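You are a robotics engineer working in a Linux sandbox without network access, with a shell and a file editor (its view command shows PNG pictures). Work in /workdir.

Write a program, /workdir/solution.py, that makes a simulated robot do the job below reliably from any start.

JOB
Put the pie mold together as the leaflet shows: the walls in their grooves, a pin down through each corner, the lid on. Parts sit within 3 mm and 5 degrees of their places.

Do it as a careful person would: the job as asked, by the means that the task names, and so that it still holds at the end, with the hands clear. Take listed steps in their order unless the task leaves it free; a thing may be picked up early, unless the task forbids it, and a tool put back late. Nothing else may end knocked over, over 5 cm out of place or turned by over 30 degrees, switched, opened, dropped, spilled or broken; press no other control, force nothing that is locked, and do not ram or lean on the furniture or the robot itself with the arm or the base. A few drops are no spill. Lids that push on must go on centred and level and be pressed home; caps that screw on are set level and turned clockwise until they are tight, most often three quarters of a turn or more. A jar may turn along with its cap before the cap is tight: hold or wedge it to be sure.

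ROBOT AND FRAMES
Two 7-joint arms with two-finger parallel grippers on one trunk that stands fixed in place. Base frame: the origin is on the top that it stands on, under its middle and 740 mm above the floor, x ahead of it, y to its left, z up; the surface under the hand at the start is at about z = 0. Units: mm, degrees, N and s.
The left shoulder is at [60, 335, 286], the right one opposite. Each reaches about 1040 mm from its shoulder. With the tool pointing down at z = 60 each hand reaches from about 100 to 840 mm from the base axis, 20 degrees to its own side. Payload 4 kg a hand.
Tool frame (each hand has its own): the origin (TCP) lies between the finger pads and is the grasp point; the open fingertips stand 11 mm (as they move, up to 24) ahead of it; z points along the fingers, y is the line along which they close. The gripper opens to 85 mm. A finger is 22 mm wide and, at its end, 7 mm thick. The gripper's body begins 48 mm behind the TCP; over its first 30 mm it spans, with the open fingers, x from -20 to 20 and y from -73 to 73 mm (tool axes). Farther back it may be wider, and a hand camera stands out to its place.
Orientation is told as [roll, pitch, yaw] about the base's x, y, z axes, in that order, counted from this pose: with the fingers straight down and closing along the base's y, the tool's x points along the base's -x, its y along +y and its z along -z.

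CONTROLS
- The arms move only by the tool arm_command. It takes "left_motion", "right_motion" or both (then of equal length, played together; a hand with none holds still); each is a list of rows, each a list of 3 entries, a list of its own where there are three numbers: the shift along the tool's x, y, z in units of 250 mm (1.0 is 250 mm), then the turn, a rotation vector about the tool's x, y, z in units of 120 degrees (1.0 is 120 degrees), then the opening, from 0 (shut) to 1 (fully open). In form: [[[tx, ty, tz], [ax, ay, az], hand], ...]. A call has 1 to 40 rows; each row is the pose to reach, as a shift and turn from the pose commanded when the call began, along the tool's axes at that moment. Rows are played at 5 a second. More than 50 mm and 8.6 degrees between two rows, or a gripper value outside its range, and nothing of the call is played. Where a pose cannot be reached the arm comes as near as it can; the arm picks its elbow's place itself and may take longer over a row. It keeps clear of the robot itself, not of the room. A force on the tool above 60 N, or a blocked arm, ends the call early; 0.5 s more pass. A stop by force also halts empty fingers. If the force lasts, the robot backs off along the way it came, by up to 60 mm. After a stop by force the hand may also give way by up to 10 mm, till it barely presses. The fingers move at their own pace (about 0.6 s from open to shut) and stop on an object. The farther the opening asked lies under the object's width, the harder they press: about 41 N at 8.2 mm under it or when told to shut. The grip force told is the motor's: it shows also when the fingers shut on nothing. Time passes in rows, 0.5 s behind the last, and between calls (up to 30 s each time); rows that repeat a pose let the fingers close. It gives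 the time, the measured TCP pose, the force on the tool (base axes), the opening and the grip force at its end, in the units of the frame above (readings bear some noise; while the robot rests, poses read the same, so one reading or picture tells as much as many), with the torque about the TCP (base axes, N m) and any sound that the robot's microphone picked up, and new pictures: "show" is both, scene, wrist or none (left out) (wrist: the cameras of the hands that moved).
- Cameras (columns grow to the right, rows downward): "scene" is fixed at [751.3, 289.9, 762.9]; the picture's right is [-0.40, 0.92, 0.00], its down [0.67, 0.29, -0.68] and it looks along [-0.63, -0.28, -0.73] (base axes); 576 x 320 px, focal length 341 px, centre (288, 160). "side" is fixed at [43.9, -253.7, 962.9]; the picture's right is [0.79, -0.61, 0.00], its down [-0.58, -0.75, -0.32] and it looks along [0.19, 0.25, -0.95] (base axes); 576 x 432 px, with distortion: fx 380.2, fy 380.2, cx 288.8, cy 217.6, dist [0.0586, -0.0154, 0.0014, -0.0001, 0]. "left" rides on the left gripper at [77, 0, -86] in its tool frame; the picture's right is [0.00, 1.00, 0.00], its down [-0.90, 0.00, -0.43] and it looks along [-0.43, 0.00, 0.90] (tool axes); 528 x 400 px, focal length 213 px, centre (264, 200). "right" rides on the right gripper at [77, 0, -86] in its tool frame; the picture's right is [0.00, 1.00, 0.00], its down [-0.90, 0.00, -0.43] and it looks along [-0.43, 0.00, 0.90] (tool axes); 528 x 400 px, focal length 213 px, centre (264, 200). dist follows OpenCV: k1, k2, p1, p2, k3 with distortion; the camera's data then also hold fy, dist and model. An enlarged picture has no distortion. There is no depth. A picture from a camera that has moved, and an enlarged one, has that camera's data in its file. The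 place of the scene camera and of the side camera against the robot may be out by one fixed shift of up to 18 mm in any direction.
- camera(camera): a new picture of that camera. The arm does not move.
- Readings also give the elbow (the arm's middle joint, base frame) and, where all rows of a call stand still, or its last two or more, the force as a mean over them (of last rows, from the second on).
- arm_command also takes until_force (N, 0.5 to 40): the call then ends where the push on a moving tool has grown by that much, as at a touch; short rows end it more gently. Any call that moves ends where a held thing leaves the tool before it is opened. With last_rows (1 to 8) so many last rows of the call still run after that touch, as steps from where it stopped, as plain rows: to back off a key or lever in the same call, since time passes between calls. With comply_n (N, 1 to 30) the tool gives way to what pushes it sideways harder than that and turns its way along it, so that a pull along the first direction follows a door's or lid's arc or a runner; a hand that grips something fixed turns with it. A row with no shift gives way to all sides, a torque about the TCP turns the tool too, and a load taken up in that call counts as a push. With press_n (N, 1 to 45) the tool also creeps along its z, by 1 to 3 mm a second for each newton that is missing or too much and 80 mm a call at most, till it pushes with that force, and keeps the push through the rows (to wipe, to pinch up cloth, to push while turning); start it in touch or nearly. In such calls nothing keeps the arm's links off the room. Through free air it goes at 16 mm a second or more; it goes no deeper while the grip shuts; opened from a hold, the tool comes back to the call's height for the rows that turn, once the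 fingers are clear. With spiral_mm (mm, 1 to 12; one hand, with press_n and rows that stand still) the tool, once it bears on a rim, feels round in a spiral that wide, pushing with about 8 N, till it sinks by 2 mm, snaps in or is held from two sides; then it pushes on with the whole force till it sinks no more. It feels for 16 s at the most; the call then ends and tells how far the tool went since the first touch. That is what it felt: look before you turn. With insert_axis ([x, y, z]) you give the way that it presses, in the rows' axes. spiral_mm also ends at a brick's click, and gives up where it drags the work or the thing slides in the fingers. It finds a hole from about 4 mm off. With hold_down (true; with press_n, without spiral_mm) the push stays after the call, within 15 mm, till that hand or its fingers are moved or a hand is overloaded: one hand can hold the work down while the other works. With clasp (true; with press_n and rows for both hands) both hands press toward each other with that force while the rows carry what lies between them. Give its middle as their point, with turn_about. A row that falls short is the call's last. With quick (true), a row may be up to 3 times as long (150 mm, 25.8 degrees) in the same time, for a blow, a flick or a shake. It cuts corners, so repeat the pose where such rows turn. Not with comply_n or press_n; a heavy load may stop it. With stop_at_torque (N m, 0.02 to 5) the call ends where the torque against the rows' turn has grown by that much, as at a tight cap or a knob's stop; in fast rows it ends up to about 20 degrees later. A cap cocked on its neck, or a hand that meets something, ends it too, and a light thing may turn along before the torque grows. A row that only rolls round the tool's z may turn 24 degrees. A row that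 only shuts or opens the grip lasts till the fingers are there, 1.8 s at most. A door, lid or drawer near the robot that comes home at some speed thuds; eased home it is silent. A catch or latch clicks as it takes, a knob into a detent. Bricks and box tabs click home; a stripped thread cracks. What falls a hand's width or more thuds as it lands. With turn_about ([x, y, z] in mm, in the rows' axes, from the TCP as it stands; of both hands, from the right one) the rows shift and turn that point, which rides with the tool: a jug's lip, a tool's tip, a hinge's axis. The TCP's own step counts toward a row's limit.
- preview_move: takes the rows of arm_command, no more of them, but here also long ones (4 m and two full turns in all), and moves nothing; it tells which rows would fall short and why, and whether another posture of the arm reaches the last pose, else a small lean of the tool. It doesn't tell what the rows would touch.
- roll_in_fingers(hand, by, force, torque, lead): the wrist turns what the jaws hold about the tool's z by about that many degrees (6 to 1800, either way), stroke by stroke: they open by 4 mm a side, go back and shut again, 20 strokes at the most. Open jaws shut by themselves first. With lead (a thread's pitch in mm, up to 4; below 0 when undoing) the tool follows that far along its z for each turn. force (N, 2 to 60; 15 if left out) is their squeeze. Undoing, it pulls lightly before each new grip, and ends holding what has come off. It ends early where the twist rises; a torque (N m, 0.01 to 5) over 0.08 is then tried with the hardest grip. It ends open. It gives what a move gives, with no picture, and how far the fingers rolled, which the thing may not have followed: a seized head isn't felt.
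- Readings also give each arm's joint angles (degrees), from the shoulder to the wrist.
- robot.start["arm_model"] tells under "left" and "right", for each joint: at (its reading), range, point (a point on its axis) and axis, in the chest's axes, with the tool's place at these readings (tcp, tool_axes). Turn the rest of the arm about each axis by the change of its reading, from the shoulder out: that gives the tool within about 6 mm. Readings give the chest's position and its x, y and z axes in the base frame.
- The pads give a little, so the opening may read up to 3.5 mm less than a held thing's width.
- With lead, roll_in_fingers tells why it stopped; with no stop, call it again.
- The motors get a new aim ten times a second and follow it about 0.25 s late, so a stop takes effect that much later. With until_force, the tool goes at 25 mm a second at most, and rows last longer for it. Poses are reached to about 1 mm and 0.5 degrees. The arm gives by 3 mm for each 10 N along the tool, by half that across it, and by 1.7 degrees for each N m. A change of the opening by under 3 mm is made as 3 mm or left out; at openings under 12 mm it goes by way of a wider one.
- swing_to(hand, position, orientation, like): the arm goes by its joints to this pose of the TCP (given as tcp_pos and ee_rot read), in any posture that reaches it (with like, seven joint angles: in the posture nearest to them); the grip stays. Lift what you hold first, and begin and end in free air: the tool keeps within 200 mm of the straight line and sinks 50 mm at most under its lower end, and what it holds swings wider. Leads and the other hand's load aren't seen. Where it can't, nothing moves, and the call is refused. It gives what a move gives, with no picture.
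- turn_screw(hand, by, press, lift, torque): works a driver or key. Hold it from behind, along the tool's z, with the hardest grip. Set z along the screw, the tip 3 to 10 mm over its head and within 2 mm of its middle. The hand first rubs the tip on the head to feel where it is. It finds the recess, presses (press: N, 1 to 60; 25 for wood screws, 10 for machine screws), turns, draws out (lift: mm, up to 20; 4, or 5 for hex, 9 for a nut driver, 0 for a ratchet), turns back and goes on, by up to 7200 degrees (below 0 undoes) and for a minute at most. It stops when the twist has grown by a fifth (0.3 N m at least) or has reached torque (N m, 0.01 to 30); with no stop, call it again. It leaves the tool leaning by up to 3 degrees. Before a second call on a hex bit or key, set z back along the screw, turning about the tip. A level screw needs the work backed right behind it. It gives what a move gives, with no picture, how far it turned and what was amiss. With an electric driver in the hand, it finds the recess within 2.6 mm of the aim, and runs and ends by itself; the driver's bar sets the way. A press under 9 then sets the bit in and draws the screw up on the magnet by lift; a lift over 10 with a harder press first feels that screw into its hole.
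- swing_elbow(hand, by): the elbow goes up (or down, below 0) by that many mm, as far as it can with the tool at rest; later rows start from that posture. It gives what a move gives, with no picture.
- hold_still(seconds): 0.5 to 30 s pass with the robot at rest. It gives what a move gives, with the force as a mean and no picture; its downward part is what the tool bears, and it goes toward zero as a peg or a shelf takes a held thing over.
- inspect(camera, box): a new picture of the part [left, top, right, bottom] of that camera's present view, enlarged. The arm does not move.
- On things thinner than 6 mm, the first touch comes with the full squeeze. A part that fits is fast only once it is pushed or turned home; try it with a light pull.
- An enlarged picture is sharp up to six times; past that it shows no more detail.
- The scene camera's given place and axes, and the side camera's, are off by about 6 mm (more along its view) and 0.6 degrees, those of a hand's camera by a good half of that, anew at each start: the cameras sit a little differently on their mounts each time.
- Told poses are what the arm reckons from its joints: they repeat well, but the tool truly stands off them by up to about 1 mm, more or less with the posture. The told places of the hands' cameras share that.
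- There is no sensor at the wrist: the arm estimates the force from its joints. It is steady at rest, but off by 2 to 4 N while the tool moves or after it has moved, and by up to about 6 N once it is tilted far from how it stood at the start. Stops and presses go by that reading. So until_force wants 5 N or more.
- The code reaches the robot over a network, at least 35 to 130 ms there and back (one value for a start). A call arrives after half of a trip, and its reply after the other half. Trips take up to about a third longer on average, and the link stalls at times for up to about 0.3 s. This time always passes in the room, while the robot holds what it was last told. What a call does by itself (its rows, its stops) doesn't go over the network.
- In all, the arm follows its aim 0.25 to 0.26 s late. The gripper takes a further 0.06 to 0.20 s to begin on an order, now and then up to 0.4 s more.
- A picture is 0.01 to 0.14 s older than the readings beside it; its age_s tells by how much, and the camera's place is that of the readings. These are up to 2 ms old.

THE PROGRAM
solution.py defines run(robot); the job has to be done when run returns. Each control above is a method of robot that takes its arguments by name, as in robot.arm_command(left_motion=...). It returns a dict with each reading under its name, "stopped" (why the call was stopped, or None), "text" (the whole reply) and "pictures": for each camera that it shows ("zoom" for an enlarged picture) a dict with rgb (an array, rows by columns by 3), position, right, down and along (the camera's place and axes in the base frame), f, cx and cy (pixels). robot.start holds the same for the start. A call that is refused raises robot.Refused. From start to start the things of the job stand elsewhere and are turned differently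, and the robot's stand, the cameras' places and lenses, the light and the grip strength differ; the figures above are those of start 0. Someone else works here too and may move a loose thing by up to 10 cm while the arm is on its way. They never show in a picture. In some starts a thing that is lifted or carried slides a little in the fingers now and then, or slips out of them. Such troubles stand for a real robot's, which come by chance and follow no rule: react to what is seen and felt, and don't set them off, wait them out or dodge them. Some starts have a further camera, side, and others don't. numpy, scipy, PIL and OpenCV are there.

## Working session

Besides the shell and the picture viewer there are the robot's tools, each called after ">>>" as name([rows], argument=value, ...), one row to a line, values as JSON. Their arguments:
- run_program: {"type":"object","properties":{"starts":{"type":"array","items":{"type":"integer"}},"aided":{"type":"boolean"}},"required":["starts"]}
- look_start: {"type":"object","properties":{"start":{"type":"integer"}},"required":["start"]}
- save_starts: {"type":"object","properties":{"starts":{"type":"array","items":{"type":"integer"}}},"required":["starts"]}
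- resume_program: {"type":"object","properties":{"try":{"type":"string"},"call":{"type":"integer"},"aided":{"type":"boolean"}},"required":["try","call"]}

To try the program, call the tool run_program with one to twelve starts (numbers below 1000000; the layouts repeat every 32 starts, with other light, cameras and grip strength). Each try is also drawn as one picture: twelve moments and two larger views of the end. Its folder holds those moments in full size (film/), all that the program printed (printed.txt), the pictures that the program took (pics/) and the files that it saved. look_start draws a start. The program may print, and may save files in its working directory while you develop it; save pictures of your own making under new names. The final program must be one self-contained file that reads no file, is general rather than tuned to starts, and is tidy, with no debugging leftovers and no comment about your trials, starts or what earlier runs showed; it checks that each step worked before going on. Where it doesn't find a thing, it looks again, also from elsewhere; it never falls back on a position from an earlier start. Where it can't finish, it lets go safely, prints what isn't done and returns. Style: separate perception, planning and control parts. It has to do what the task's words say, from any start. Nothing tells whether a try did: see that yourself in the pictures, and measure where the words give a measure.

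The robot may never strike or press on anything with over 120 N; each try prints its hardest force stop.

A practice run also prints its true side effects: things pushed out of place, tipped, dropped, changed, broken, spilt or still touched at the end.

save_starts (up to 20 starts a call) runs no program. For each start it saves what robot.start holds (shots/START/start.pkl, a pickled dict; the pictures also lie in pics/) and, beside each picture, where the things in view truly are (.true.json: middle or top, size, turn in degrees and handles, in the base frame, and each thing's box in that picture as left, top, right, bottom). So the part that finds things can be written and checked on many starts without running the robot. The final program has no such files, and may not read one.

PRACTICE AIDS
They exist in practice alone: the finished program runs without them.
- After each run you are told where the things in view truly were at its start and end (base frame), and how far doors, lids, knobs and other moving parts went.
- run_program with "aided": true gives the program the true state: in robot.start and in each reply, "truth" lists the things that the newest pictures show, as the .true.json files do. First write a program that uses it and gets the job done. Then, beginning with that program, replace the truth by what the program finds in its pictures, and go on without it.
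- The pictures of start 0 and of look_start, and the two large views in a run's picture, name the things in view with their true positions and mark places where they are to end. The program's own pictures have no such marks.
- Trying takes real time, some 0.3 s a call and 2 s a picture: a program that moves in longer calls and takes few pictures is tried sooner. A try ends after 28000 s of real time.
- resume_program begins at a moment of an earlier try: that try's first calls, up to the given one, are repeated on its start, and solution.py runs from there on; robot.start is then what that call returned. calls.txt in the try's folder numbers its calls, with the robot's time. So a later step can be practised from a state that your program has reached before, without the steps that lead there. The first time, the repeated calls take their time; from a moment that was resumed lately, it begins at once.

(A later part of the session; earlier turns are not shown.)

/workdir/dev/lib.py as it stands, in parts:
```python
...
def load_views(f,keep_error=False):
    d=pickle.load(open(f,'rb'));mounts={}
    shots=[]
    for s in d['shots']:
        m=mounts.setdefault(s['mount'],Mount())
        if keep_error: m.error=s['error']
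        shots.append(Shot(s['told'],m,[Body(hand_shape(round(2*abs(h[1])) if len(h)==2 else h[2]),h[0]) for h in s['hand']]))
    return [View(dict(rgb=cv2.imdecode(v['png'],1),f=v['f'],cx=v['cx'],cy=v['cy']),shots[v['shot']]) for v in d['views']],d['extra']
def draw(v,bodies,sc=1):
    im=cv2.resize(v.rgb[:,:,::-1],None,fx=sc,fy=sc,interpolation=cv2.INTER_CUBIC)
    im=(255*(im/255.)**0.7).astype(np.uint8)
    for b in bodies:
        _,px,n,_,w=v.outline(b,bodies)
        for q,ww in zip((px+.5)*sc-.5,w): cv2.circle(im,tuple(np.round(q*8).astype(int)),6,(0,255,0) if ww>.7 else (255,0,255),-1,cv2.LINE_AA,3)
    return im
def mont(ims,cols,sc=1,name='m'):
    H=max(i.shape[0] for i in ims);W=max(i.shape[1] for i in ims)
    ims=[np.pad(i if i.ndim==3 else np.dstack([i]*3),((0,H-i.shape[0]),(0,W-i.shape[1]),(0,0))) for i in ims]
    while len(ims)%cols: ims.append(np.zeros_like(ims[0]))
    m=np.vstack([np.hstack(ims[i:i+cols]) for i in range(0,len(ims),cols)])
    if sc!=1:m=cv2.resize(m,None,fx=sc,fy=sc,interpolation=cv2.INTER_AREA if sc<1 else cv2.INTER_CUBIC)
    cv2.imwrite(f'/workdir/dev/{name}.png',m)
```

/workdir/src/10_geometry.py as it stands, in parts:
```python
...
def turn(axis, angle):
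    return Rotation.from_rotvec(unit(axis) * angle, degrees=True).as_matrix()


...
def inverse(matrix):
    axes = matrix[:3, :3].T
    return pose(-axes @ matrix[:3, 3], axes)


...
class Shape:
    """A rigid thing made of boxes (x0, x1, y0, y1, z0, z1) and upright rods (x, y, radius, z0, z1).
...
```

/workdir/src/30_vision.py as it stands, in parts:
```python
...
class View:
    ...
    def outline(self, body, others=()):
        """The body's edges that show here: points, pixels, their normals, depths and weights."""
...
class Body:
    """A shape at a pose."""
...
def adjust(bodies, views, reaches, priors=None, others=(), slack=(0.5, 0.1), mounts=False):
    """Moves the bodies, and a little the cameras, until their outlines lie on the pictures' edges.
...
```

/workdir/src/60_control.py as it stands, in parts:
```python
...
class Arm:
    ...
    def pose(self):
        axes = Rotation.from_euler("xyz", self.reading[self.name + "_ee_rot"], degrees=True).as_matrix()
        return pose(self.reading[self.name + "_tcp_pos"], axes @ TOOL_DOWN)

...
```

```bash
cd /workdir; cat src/60_control.py dev/lib.py dev/dump.py dev/lay.py dev/mont.py; echo ------; tail -80 solution.py
```

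```text
# ======================================================================================
# Control: moving one arm and its camera
# ======================================================================================

class Setback(Exception):
    """A step did not work out; the job looks again and tries anew."""


def tool_down(position, yaw=0.0, pitch=0.0):
    return pose(position, turn(Z, yaw) @ turn(Y, pitch) @ TOOL_DOWN)


def straight(start, goal, step=45.0, spin_step=8.0):
    """Poses from start (left out) to goal, close enough together for rows."""
    twist = twist_between(start, goal)
    count = int(max(1, np.ceil(np.linalg.norm(twist[:3]) / step), np.ceil(np.linalg.norm(twist[3:]) / spin_step)))
    return [twisted(start, twist * (i + 1) / count) for i in range(count)]


class Arm:
    """One arm: what it was last told, what it last read, and what it holds."""

    def __init__(self, robot, name):
        self.robot, self.name, self.reading = robot, name, robot.start
        chest = pose(robot.start["chest position"], Rotation.from_matrix(np.array(robot.start["chest axes"]).T).as_matrix())
        self.chain = Chain(robot.start["arm_model"][name], chest)
        self.side = np.sign(self.chain.root[1])
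        self.aim, self.grip = self.pose, FULL_OPENING
        picture = robot.start["pictures"][name]
        self.lens = {key: picture[key] for key in ("f", "cx", "cy")}
        self.frame = np.array(picture["rgb"].shape[1::-1])
        self.camera = inverse(self.pose) @ View.told_pose(picture)
        self.mount = Mount()

    @property
    def pose(self):
        axes = Rotation.from_euler("xyz", self.reading[self.name + "_ee_rot"], degrees=True).as_matrix()
        return pose(self.reading[self.name + "_tcp_pos"], axes @ TOOL_DOWN)

    @property
    def opening(self):
        return self.reading[self.name + "_opening"]

    @property
    def force(self):
        return np.array(self.reading[self.name + "_wrist_force"])

    @property
    def joints(self):
        return np.array(self.reading[self.name + "_joint angles"])

    @property
    def hand(self):
        return Body(hand_shape(round(max(self.opening, 0))), self.pose)

    def rows(self, path):
        """Rows for a path; the turn stays continuous past half a turn."""
        rows, last = [], np.zeros(3)
        for place in path:
            local = inverse(self.aim) @ place
            spin = Rotation.from_matrix(local[:3, :3]).as_rotvec(degrees=True)
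            last = min(spin, spin - 360 * unit(spin), key=lambda option: np.linalg.norm(option - last))
            rows.append([(local[:3, 3] / 250).tolist(), (last / 120).tolist(), float(self.grip / FULL_OPENING)])
        return rows

    def preview(self, path):
        """What keeps the arm from following the path, or None."""
        picked = path[::-1][::int(np.ceil(len(path) / 40))][::-1]
        try:
            reply = self.robot.preview_move(**{self.name + "_motion": self.rows(picked)})
        except self.robot.Refused as refusal:
            return str(refusal)
        return reply["text"] if "fall short" in reply["text"] else None

    def follow(self, path, **options):
        """Plays a path. Gives why it stopped early, or None."""
        while path:
            count = next((i for i, place in enumerate(path[:40]) if gap(self.aim, place)[1] > 100), min(40, len(path)))
            piece, path = path[:max(count, 1)], path[max(count, 1):]
            self.reading = self.robot.arm_command(**{self.name + "_motion": self.rows(piece)}, show="none", **options)
            stopped = self.reading["stopped"] or ("out of reach" if "out of reach" in self.reading["text"] else None)
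            miss = twist_between(piece[-1], self.pose)
            if stopped or options.keys() - {"until_force"}:
                self.aim = self.pose
            else:
                self.aim = twisted(piece[-1], miss * (1.0 if np.linalg.norm(miss[:3]) > 4 else 0.25))
            if stopped:
                return stopped
        return None

    def move(self, goal, step=45.0, **options):
        return self.follow(straight(self.aim, goal, step), **options)

    def set_grip(self, opening):
        self.grip = float(np.clip(opening, 0, FULL_OPENING))
        return self.follow([self.aim] * 4)

    def rest(self, seconds=0.5):
        self.reading = self.robot.hold_still(seconds=seconds)

    def swing(self, goal, like):
        """Goes by the joints; tells whether the arm got there."""
        angles = Rotation.from_matrix(goal[:3, :3] @ TOOL_DOWN).as_euler("xyz", degrees=True)
        try:
            self.reading = self.robot.swing_to(hand=self.name, position=goal[:3, 3].tolist(),
                                               orientation=angles.tolist(), like=like.tolist())
        except self.robot.Refused:
            return False
        arrived = gap(self.pose, goal)[0] < 4 and not self.reading["stopped"]
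        self.aim = goal if arrived else self.pose
        return arrived

    def pictures(self, boxes):
        """Views of parts of the camera's picture, from where the arm now rests."""
        views, shot = [], None
        for box in boxes:
            picture = self.robot.inspect(camera=self.name, box=[int(round(edge)) for edge in box])["pictures"]["zoom"]
            shot = shot or Shot(View.told_pose(picture), self.mount, [self.hand])
            views.append(View(picture, shot))
        return views

    def frame_round(self, points, margin):
        """The part of the picture that holds the points with margin (mm) round them."""
        local = apply(inverse(self.pose @ self.camera @ self.mount.error), points)
        depth = np.maximum(local[:, 2:], 30)
        pixels = np.array([self.lens["cx"], self.lens["cy"]]) + self.lens["f"] * local[:, :2] / depth
        pad = margin * self.lens["f"] / depth
        low, high = np.clip((pixels - pad).min(0), 0, self.frame), np.clip((pixels + pad).max(0), 0, self.frame)
        size = self.frame * np.clip(((high - low) / self.frame).max(), 1 / 5.5, 1)
        corner = np.clip((low + high - size) / 2, 0, self.frame - size)
        return [*corner, *(corner + size)]

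    def look_at(self, *point_sets, margin=12.0):
        self.rest()
        return self.pictures([self.frame_round(points, margin) for points in point_sets])
import os
os.environ['OMP_NUM_THREADS']='1';os.environ['OPENBLAS_NUM_THREADS']='1'
import pickle,glob,sys,re,time,json
for f in sorted(glob.glob('/workdir/src/*.py')): exec(compile(open(f).read(),f,'exec'))
np.set_printoptions(suppress=True,precision=2,linewidth=170)
def load_views(f,keep_error=False):
    d=pickle.load(open(f,'rb'));mounts={}
    shots=[]
    for s in d['shots']:
        m=mounts.setdefault(s['mount'],Mount())
        if keep_error: m.error=s['error']
        shots.append(Shot(s['told'],m,[Body(hand_shape(round(2*abs(h[1])) if len(h)==2 else h[2]),h[0]) for h in s['hand']]))
    return [View(dict(rgb=cv2.imdecode(v['png'],1),f=v['f'],cx=v['cx'],cy=v['cy']),shots[v['shot']]) for v in d['views']],d['extra']
def draw(v,bodies,sc=1):
    im=cv2.resize(v.rgb[:,:,::-1],None,fx=sc,fy=sc,interpolation=cv2.INTER_CUBIC)
    im=(255*(im/255.)**0.7).astype(np.uint8)
    for b in bodies:
        _,px,n,_,w=v.outline(b,bodies)
        for q,ww in zip((px+.5)*sc-.5,w): cv2.circle(im,tuple(np.round(q*8).astype(int)),6,(0,255,0) if ww>.7 else (255,0,255),-1,cv2.LINE_AA,3)
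    return im
def mont(ims,cols,sc=1,name='m'):
    H=max(i.shape[0] for i in ims);W=max(i.shape[1] for i in ims)
    ims=[np.pad(i if i.ndim==3 else np.dstack([i]*3),((0,H-i.shape[0]),(0,W-i.shape[1]),(0,0))) for i in ims]
    while len(ims)%cols: ims.append(np.zeros_like(ims[0]))
    m=np.vstack([np.hstack(ims[i:i+cols]) for i in range(0,len(ims),cols)])
    if sc!=1:m=cv2.resize(m,None,fx=sc,fy=sc,interpolation=cv2.INTER_AREA if sc<1 else cv2.INTER_CUBIC)
    cv2.imwrite(f'/workdir/dev/{name}.png',m)
import pickle
def dump_views(name,views,extra=None):
    shots=list(dict.fromkeys(v.shot for v in views))
    out=dict(shots=[dict(told=s.told,mount=id(s.mount),error=s.mount.error,hand=[(b.pose,0,round(-2*b.shape.high[5][1])) for b in s.hand[:1]]) for s in shots],
      views=[dict(png=cv2.imencode('.png',v.rgb)[1],f=v.focal,cx=v.middle[0]+.5,cy=v.middle[1]+.5,shot=shots.index(v.shot)) for v in views],extra=extra)
    pickle.dump(out,open(name+'.pkl','wb'))
import json,glob,pickle,numpy as np
def things(s):
    out=[]
    for f in sorted(glob.glob(f'/workdir/shots/{s}/pics/*.true.json')):
        for t in json.load(open(f))['things']:
            if not any(o['name']==t['name'] and o['centre']==t['centre'] for o in out): out.append(t)
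    return out
if __name__=='__main__':
  for s in range(32):
    T=things(s)
    st=pickle.load(open(f'/workdir/shots/{s}/start.pkl','rb'))
    f=lambda n:' '.join('(%d,%d,%d|%d)'%(*t['centre'],t['yaw']) for t in T if t['name']==n)
    print(s,'B',f('pie mold base'),'L',f('long mold wall'),'S',f('short mold wall'),'lid',f('pie mold lid'),'leaf',f('leaflet'),'brd',f('mold parts board'))
  names=set()
  for s in range(32):
    for t in things(s): names.add((t['name'],tuple(t.get('size',[]))))
  print(sorted(names))
import sys,cv2,numpy as np,glob
# mont.py cols scale [rot] files...
cols=int(sys.argv[1]);sc=float(sys.argv[2]);a=sys.argv[3:]
rot=a[0]=='rot'
if rot:a=a[1:]
ims=[cv2.imread(f) for f in a]
if rot: ims=[i[::-1,::-1] for i in ims]
H=max(i.shape[0] for i in ims);W=max(i.shape[1] for i in ims)
ims=[np.pad(i,((0,H-i.shape[0]),(0,W-i.shape[1]),(0,0))) for i in ims]
while len(ims)%cols: ims.append(np.zeros_like(ims[0]))
m=np.vstack([np.hstack(ims[i:i+cols]) for i in range(0,len(ims),cols)])
if sc!=1:m=cv2.resize(m,None,fx=sc,fy=sc,interpolation=cv2.INTER_AREA if sc<1 else cv2.INTER_CUBIC)
cv2.imwrite('/workdir/dev/m.png',m)
------
                self.aim = self.pose
            else:
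                self.aim = twisted(piece[-1], miss * (1.0 if np.linalg.norm(miss[:3]) > 4 else 0.25))
            if stopped:
                return stopped
        return None

    def move(self, goal, step=45.0, **options):
        return self.follow(straight(self.aim, goal, step), **options)

    def set_grip(self, opening):
        self.grip = float(np.clip(opening, 0, FULL_OPENING))
        return self.follow([self.aim] * 4)

    def rest(self, seconds=0.5):
        self.reading = self.robot.hold_still(seconds=seconds)

    def swing(self, goal, like):
        """Goes by the joints; tells whether the arm got there."""
        angles = Rotation.from_matrix(goal[:3, :3] @ TOOL_DOWN).as_euler("xyz", degrees=True)
        try:
            self.reading = self.robot.swing_to(hand=self.name, position=goal[:3, 3].tolist(),
                                               orientation=angles.tolist(), like=like.tolist())
        except self.robot.Refused:
            return False
        arrived = gap(self.pose, goal)[0] < 4 and not self.reading["stopped"]
        self.aim = goal if arrived else self.pose
        return arrived

    def pictures(self, boxes):
        """Views of parts of the camera's picture, from where the arm now rests."""
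        views, shot = [], None
        for box in boxes:
            picture = self.robot.inspect(camera=self.name, box=[int(round(edge)) for edge in box])["pictures"]["zoom"]
            shot = shot or Shot(View.told_pose(picture), self.mount, [self.hand])
            views.append(View(picture, shot))
        return views

    def frame_round(self, points, margin):
        """The part of the picture that holds the points with margin (mm) round them."""
        local = apply(inverse(self.pose @ self.camera @ self.mount.error), points)
        depth = np.maximum(local[:, 2:], 30)
        pixels = np.array([self.lens["cx"], self.lens["cy"]]) + self.lens["f"] * local[:, :2] / depth
        pad = margin * self.lens["f"] / depth
        low, high = np.clip((pixels - pad).min(0), 0, self.frame), np.clip((pixels + pad).max(0), 0, self.frame)
        size = self.frame * np.clip(((high - low) / self.frame).max(), 1 / 5.5, 1)
        corner = np.clip((low + high - size) / 2, 0, self.frame - size)
        return [*corner, *(corner + size)]

    def look_at(self, *point_sets, margin=12.0):
        self.rest()
        return self.pictures([self.frame_round(points, margin) for points in point_sets])
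import pickle
def dump_views(name,views,extra=None):
    shots=list(dict.fromkeys(v.shot for v in views))
    out=dict(shots=[dict(told=s.told,mount=id(s.mount),error=s.mount.error,hand=[(b.pose,0,round(-2*b.shape.high[5][1])) for b in s.hand[:1]]) for s in shots],
      views=[dict(png=cv2.imencode('.png',v.rgb)[1],f=v.focal,cx=v.middle[0]+.5,cy=v.middle[1]+.5,shot=shots.index(v.shot)) for v in views],extra=extra)
    pickle.dump(out,open(name+'.pkl','wb'))
def station(arm,eye,yaw,pitch):
    T=tool_down((0,0,0),yaw,pitch); return shifted(T,np.array(eye)-(T@arm.camera)[:3,3])
def run(robot):
    L,R=Arm(robot,'left'),Arm(robot,'right')
    for a in (L,R): a.move(shifted(a.aim,[0,0,max(0,340-a.aim[2,3])]))
    views=[]
    def go(a,eye,yaw,pitch,pics=True):
        T=station(a,(*eye,430),yaw,pitch); s=a.move(T)
        if s: print(a.name,eye,s,a.joints,np.round(gap(T,a.pose),1))
        if pics:
            a.rest(); views.extend(a.pictures([(0,0,310,235),(218,0,528,235),(0,0,528,400)]))
    go(R,(170,-250),-20,0)
    go(L,(170,130),0,0); go(L,(170,400),30,0)
    go(R,(170,-20),0,0)
    go(R,(330,-150),-90,0,False); go(R,(450,-250),-180,-12)
    go(L,(330,400),90,0,False); go(L,(450,400),180,-12); go(L,(450,130),180,-12)
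    go(L,(450,400),180,-12,False); go(R,(450,-20),-180,-12)
    T=robot.start.get('truth')
    if [t for t in T if t['name']=='pie mold base'][0]['centre'][0]>400:
        go(R,(500,130),-90,0); go(R,(430,-100),0,-15); go(R,(170,-250),-20,0,False)
        go(L,(500,-30),90,0); go(L,(430,220),0,-15)
    dump_views('survey',views,dict(truth=T))
```

View /workdir/start0/pics/000_scene.png

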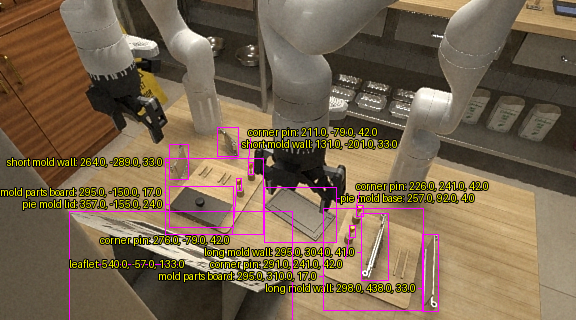

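```bash
cd /workdir; cat > dev/v1.py <<'E'
exec(open('/workdir/dev/lib.py').read())
s=sys.argv[1]
views,ex=load_views(f'/workdir/runs/009_start{s}/survey.pkl')
print(len(views))
for t in ex['truth']: print({k:v for k,v in t.items() if k not in('box','handles')})
mont([v.rgb[:,:,::-1] for i,v in enumerate(views) if i%3!=2][:16],4,0.85)
E
python dev/v1.py 7; cat shots/0/pics/000_scene.true.json | head -c 1500
```

```text
24
{'name': 'pie mold base', 'centre': [236.0, 80.0, 4.0], 'size': [175.0, 95.0, 8.0], 'yaw': -106.0, 'tilt': 0, 'foot_top_z': [0.0, 8.0]}
{'name': 'long mold wall', 'centre': [330.0, 184.0, 33.0], 'size': [181.0, 20.0, 66.0], 'yaw': 4.0, 'tilt': 0, 'foot_top_z': [0.0, 66.0]}
{'name': 'short mold wall', 'centre': [180.0, -251.0, 33.0], 'size': [101.0, 20.0, 66.0], 'yaw': -51.0, 'tilt': 0, 'foot_top_z': [0.0, 66.0]}
{'name': 'long mold wall', 'centre': [258.0, 468.0, 10.0], 'size': [181.0, 20.0, 66.0], 'yaw': -170.0, 'tilt': 90, 'foot_top_z': [0.0, 19.0]}
{'name': 'short mold wall', 'centre': [270.0, -281.0, 37.0], 'size': [101.0, 20.0, 66.0], 'yaw': 109.0, 'tilt': 8, 'foot_top_z': [-3.0, 77.0]}
{'name': 'corner pin', 'centre': [226.0, 240.0, 42.0], 'size': [14.0, 14.0, 68.0], 'yaw': -90.0, 'tilt': 2, 'foot_top_z': [8.0, 76.0]}
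{'name': 'corner pin', 'centre': [291.0, 241.0, 42.0], 'size': [14.0, 14.0, 68.0], 'yaw': -90.0, 'tilt': 2, 'foot_top_z': [8.0, 76.0]}
{'name': 'corner pin', 'centre': [211.0, -79.0, 42.0], 'size': [14.0, 14.0, 68.0], 'yaw': -90.0, 'tilt': 2, 'foot_top_z': [8.0, 76.0]}
{'name': 'corner pin', 'centre': [276.0, -79.0, 42.0], 'size': [14.0, 14.0, 68.0], 'yaw': -90.0, 'tilt': 2, 'foot_top_z': [8.0, 76.0]}
{'name': 'pie mold lid', 'centre': [371.0, -182.0, 24.0], 'size': [156.0, 76.0, 32.0], 'yaw': 109.0, 'tilt': 0, 'foot_top_z': [8.0, 40.0]}
{'name': 'leaflet', 'centre': [545.0, 80.0, 133.0], 'size': [420.0, 193.0, 265.0], 'yaw': -90.0, 'tilt': 0, 'foot_top_z': [0.0, 265.0]}
{'name': 'mold parts board', 'centre': [295.0, -150.0, 17.0], 'size': [200.0, 210.0, 34.0], 'yaw': -90.0, 'tilt': 0, 'foot_top_z': [0.0, 34.0]}
{'name': 'mold parts board', 'centre': [295.0, 310.0, 17.0], 'size': [200.0, 210.0, 34.0], 'yaw': -90.0, 'tilt': 0, 'foot_top_z': [0.0, 34.0]}
{'name': 'sweet bun', 'centre': [857.0, 109.0, 286.0], 'corners': [[892.0, 90.0, 290.0], [876.0, 139.0, 293.0], [825.0, 132.0, 294.0], [839.0, 75.0, 286.0]], 'top_z': 307.0}
{'name': 'chocolate cookie', 'centre': [844.0, 129.0, 119.0], 'size': [64.0, 61.0, 12.0], 'yaw': -96.0, 'tilt': 0, 'foot_top_z': [113.0, 125.0]}
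{'name': 'cherry cookie', 'centre': [850.0, 39.0, 119.0], 'size': [64.0, 61.0, 12.0], 'yaw': -78.0, 'tilt': 0, 'foot_top_z': [113.0, 125.0]}
{"time_s": 0.0, "things": [{"name": "pie mold base", "centre": [257.0, 92.0, 4.0], "size": [175.0, 95.0, 8.0], "yaw": -104.0, "tilt": 0, "foot_top_z": [0.0, 8.0], "box": [264, 187, 336, 242]}, {"name": "long mold wall", "centre": [295.0, 304.0, 41.0], "size": [181.0, 20.0, 66.0], "yaw": 0.0, "tilt": 0, "foot_top_z": [8.0, 74.0], "box": [361, 213, 388, 280]}, {"name": "short mold wall", "centre": [264.0, -289.0, 33.0], "size": [101.0, 20.0, 66.0], "yaw": 20.0, "tilt": 0, "foot_top_z": [0.0, 66.0], "box": [169, 144, 188, 179]}, {"name": "long mold wall", "centre": [298.0, 438.0, 33.0], "size": [181.0, 20.0, 66.0], "yaw": -173.0, "tilt": 0, "foot_top_z": [0.0, 66.0], "box": [422, 234, 438, 311]}, {"name": "short mold wall", "centre": [131.0, -201.0, 33.0], "size": [101.0, 20.0, 66.0], "yaw": 62.0, "tilt": 0, "foot_top_z": [0.0, 66.0], "box": [217, 127, 238, 156]}, {"name": "corner pin", "centre": [226.0, 241.0, 42.0], "size": [14.0, 14.0, 68.0], "yaw": -90.0, "tilt": 2, "foot_top_z": [8.0, 76.0], "box": [356, 205, 363, 216]}, {"name": "corner pin", "centre": [291.0, 241.0, 42.0], "size": [14.0, 14.0, 68.0], "yaw": -90.0, "tilt": 2, "foot_top_z": [8.0, 76.0], "box": [349, 225, 355, 237]}, {"name": "corner pin", "centre": [211.0, -79.0, 42.0], "size": [14.0, 14.0, 68.0], "yaw": -90.0, "tilt": 2, "foot_top_z": [8.0, 76.0], "box": [248, 162, 253, 174]}, {"name": "corner pin", "centre": [276.0, -79.0, 42.0], "size": [14.0, 14.0, 68.0], "yaw": -90.0, "tilt": 2, "foot_top_z": [8.0, 76.
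```

View /workdir/dev/m.png

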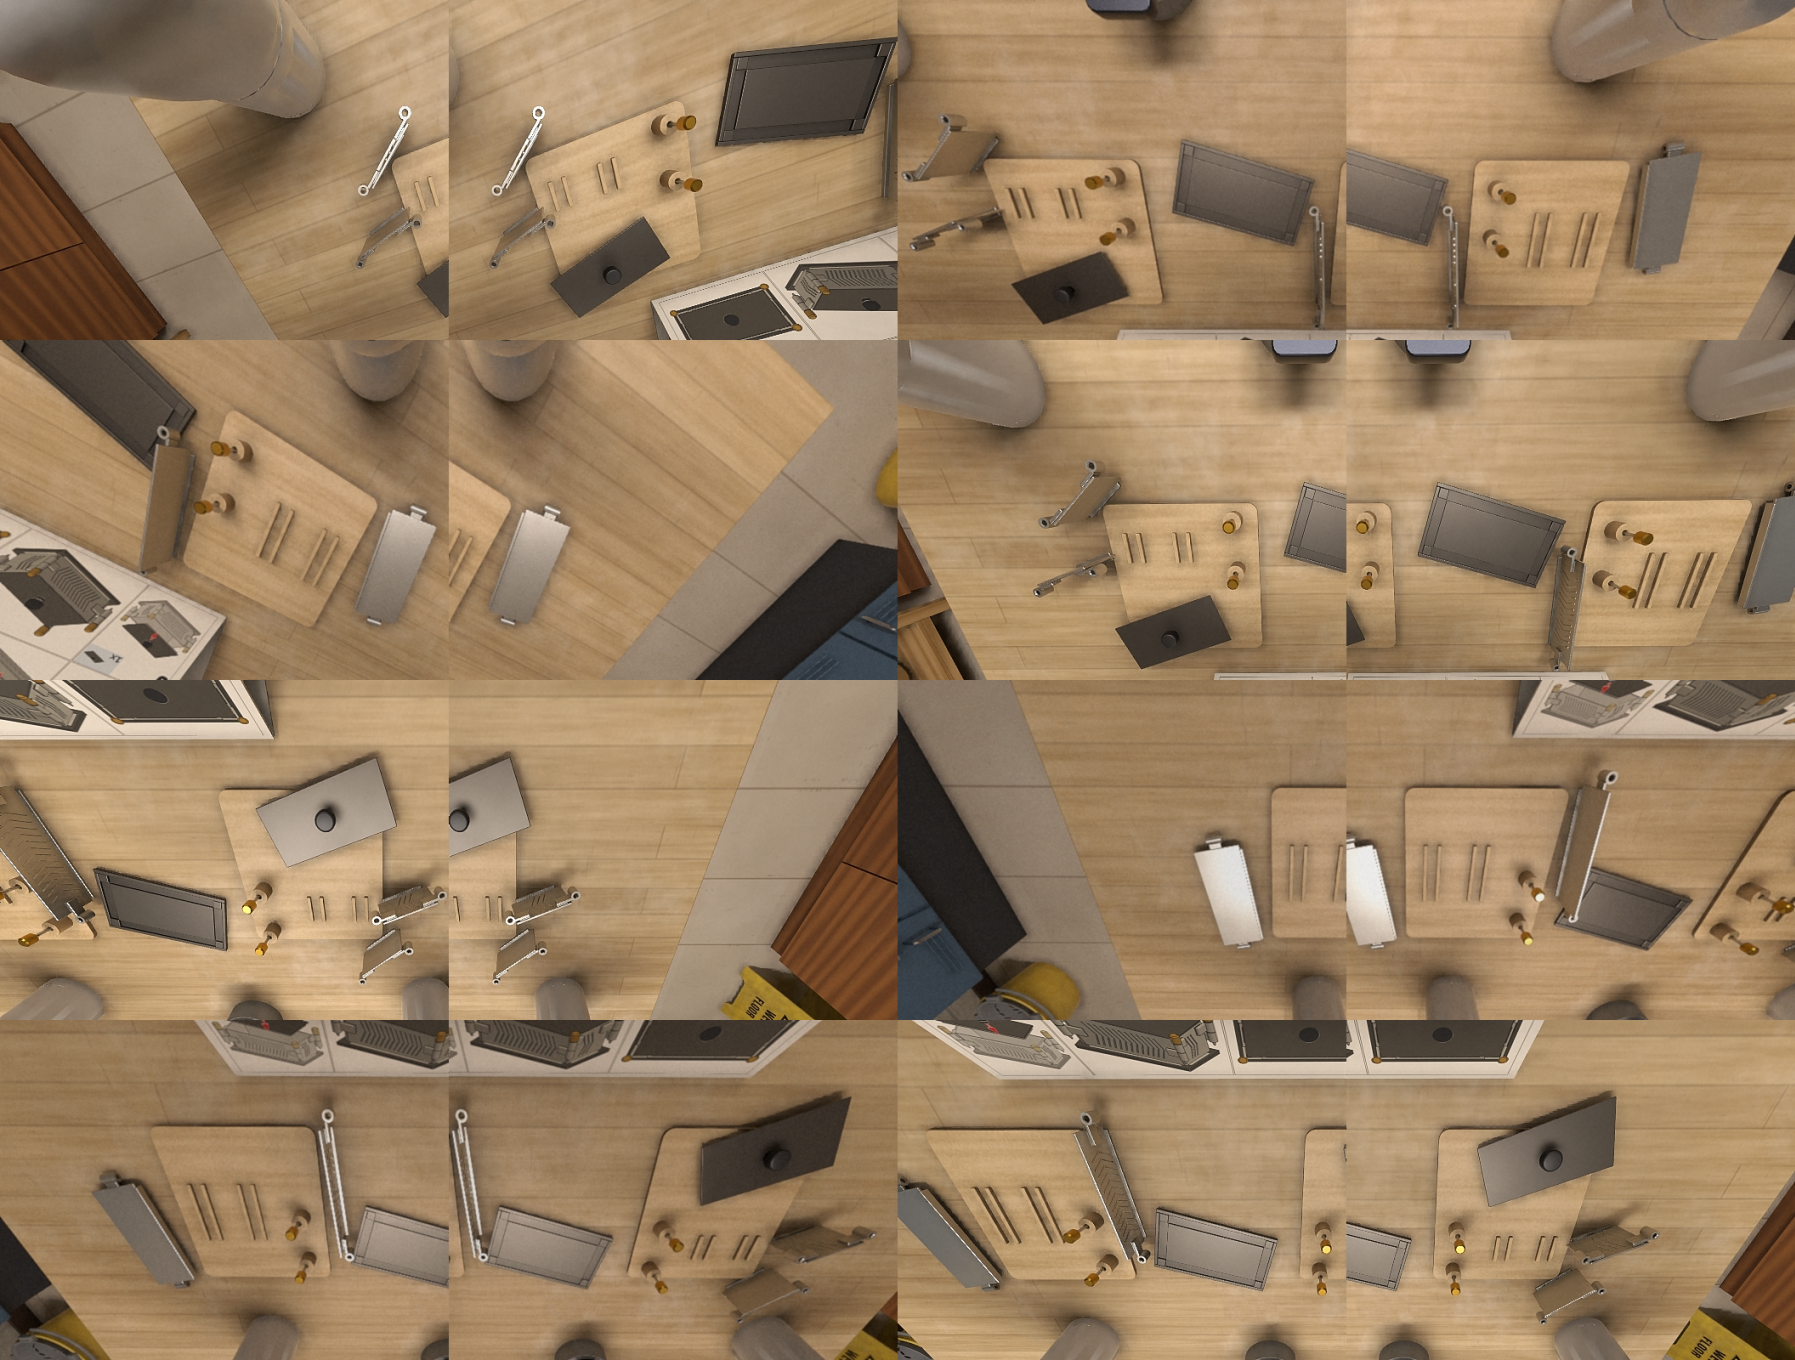

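```bash
cd /workdir; cat > dev/v2.py <<'E'
exec(open('/workdir/dev/lib.py').read())
ims=[]
for s in (2,3,5,9,12,17,18,19,25,28,31,7):
    views,ex=load_views(f'/workdir/runs/009_start{s}/survey.pkl')
    ims.append(views[11].rgb[:,:,::-1])
    print(s,[ (t['centre'],t['yaw']) for t in ex['truth'] if t['name']=='leaflet'],[round(v.grain,4) for v in views[:6]])
mont(ims,4,0.85)
E
python dev/v2.py
```

```text
2 [([537.0, -28.0, 133.0], -92.0)] [0.0061, 0.0076, 0.0101, 0.0083, 0.0079, 0.012]
3 [([545.0, 112.0, 133.0], -89.0)] [0.0069, 0.0079, 0.0111, 0.0092, 0.009, 0.0137]
5 [([495.0, 130.0, 133.0], -90.0)] [0.0074, 0.0089, 0.0118, 0.0087, 0.0084, 0.0124]
9 [([539.0, 114.0, 133.0], -83.0)] [0.0073, 0.0094, 0.013, 0.0094, 0.0084, 0.0136]
12 [([528.0, 80.0, 133.0], -89.0)] [0.0076, 0.01, 0.0136, 0.0075, 0.0071, 0.0102]
17 [([548.0, 18.0, 133.0], -96.0)] [0.0083, 0.01, 0.0134, 0.0091, 0.0086, 0.0134]
18 [([498.0, -246.0, 133.0], 172.0)] [0.0077, 0.01, 0.0143, 0.0097, 0.0077, 0.0137]
19 [([548.0, -44.0, 133.0], -83.0)] [0.007, 0.0084, 0.0115, 0.0081, 0.0075, 0.0113]
25 [([546.0, 83.0, 133.0], -95.0)] [0.005, 0.0069, 0.0085, 0.0083, 0.0075, 0.0112]
28 [([548.0, 42.0, 133.0], -91.0)] [0.0084, 0.0104, 0.0143, 0.0079, 0.0068, 0.0103]
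31 [([548.0, 32.0, 133.0], -91.0)] [0.0082, 0.0098, 0.0136, 0.0089, 0.0082, 0.013]
7 [([545.0, 80.0, 133.0], -90.0)] [0.007, 0.0085, 0.0117, 0.0093, 0.0084, 0.0133]
```

View /workdir/dev/m.png

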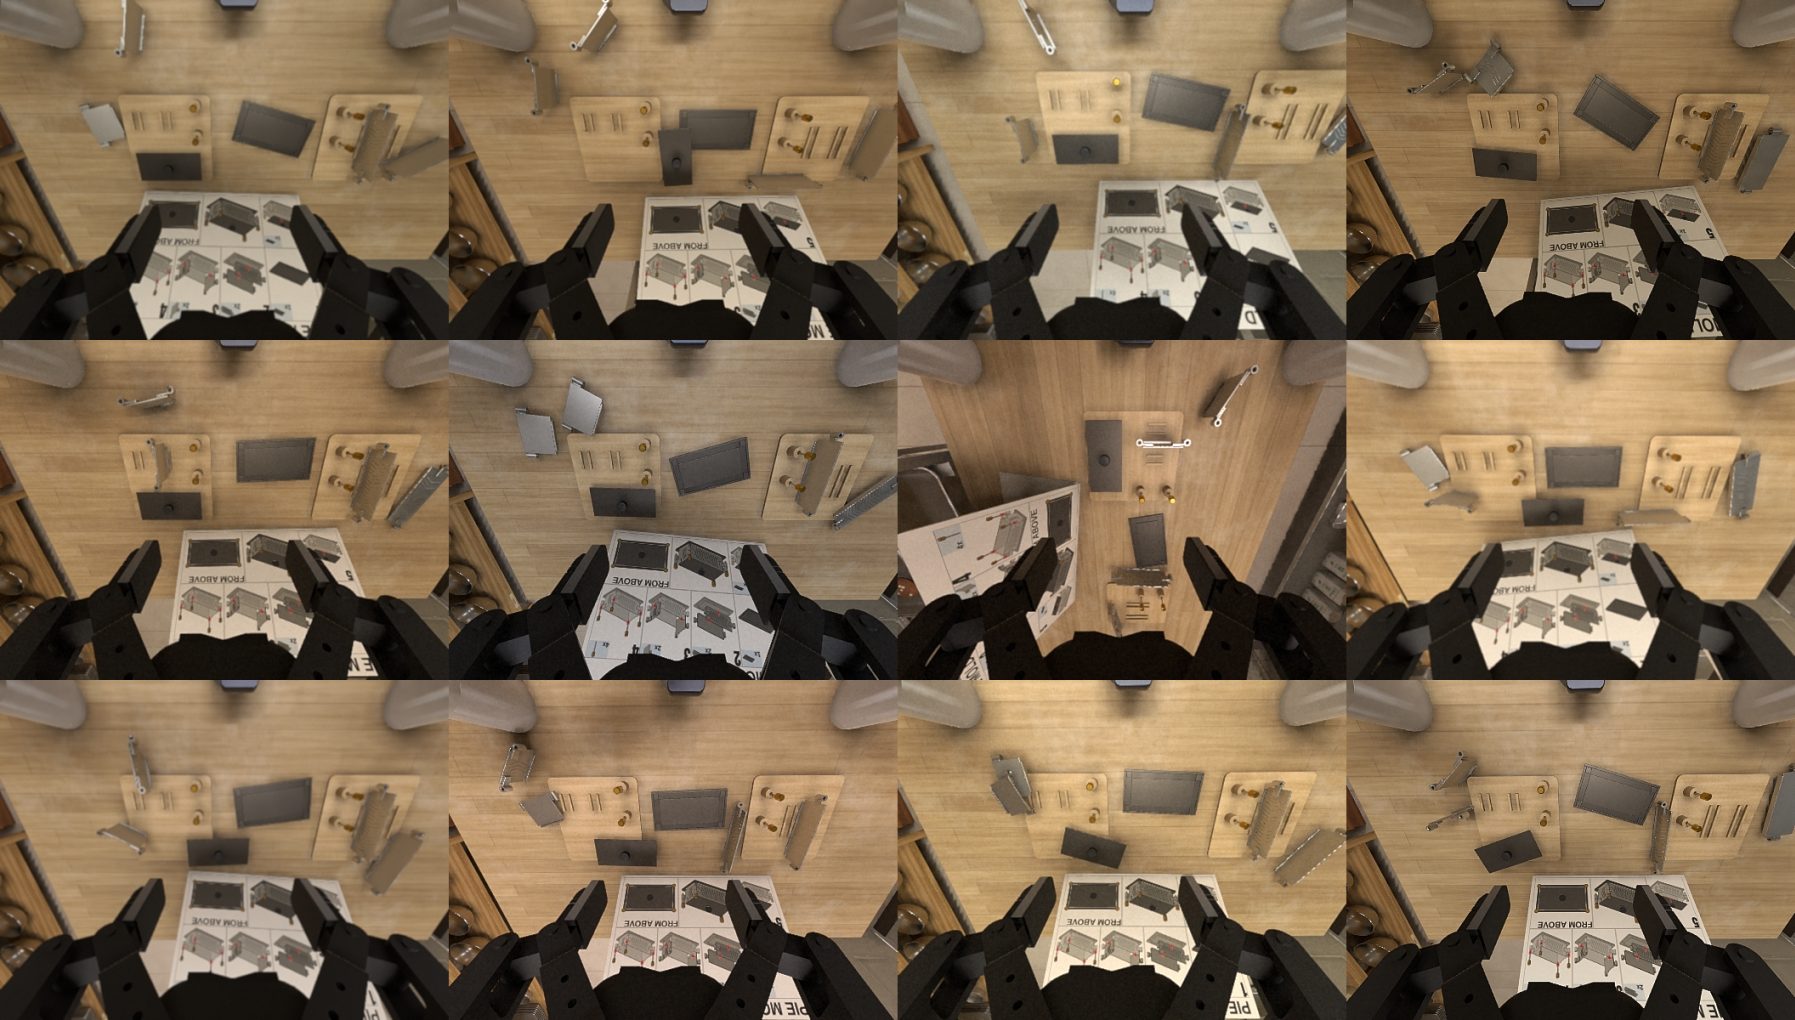

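```bash
cd /workdir; cat > dev/v3.py <<'E'
exec(open('/workdir/dev/lib.py').read())
ims=[]
SH=Shape([(-210,210,-1.5,1.5,0,297)],spacing=6)
for s in (18,17,5):
    views,ex=load_views(f'/workdir/runs/009_start{s}/survey.pkl')
    t=[t for t in ex['truth'] if t['name']=='leaflet'][0]
    Rz=turn(Z,t['yaw'])
    b=Body(SH,pose(np.array(t['centre'])*[1,1,0]+Rz@[0,-96,0],Rz@turn(X,-28)))
    sc=adjust([b],views,[20,15,10,8,6,5,4,3,3,2,2,2,1.5,1.5,1.5],slack=None)
    loc=inverse(pose(np.array(t['centre'])*[1,1,0],Rz))@b.pose
    print(s,sc,loc[:3,3],Rotation.from_matrix(loc[:3,:3]).as_euler('xyz',degrees=True))
    vs=sorted(views,key=lambda v:-len(v.outline(b)[0]))[:3]
    ims+=[draw(v,[b]) for v in vs]
mont(ims,3,1)
E
python dev/v3.py
```

```text
18 [np.float64(0.6463432829289002)] [  0.79 -93.42   1.64] [-30.05  -0.26  -0.19]
17 [np.float64(0.7597871151386899)] [ -2.18 -92.27   2.95] [-32.75   0.    -0.44]
5 [np.float64(0.5454719849777712)] [  0.24 -95.27   9.65] [-30.54  -0.89   0.2 ]
```

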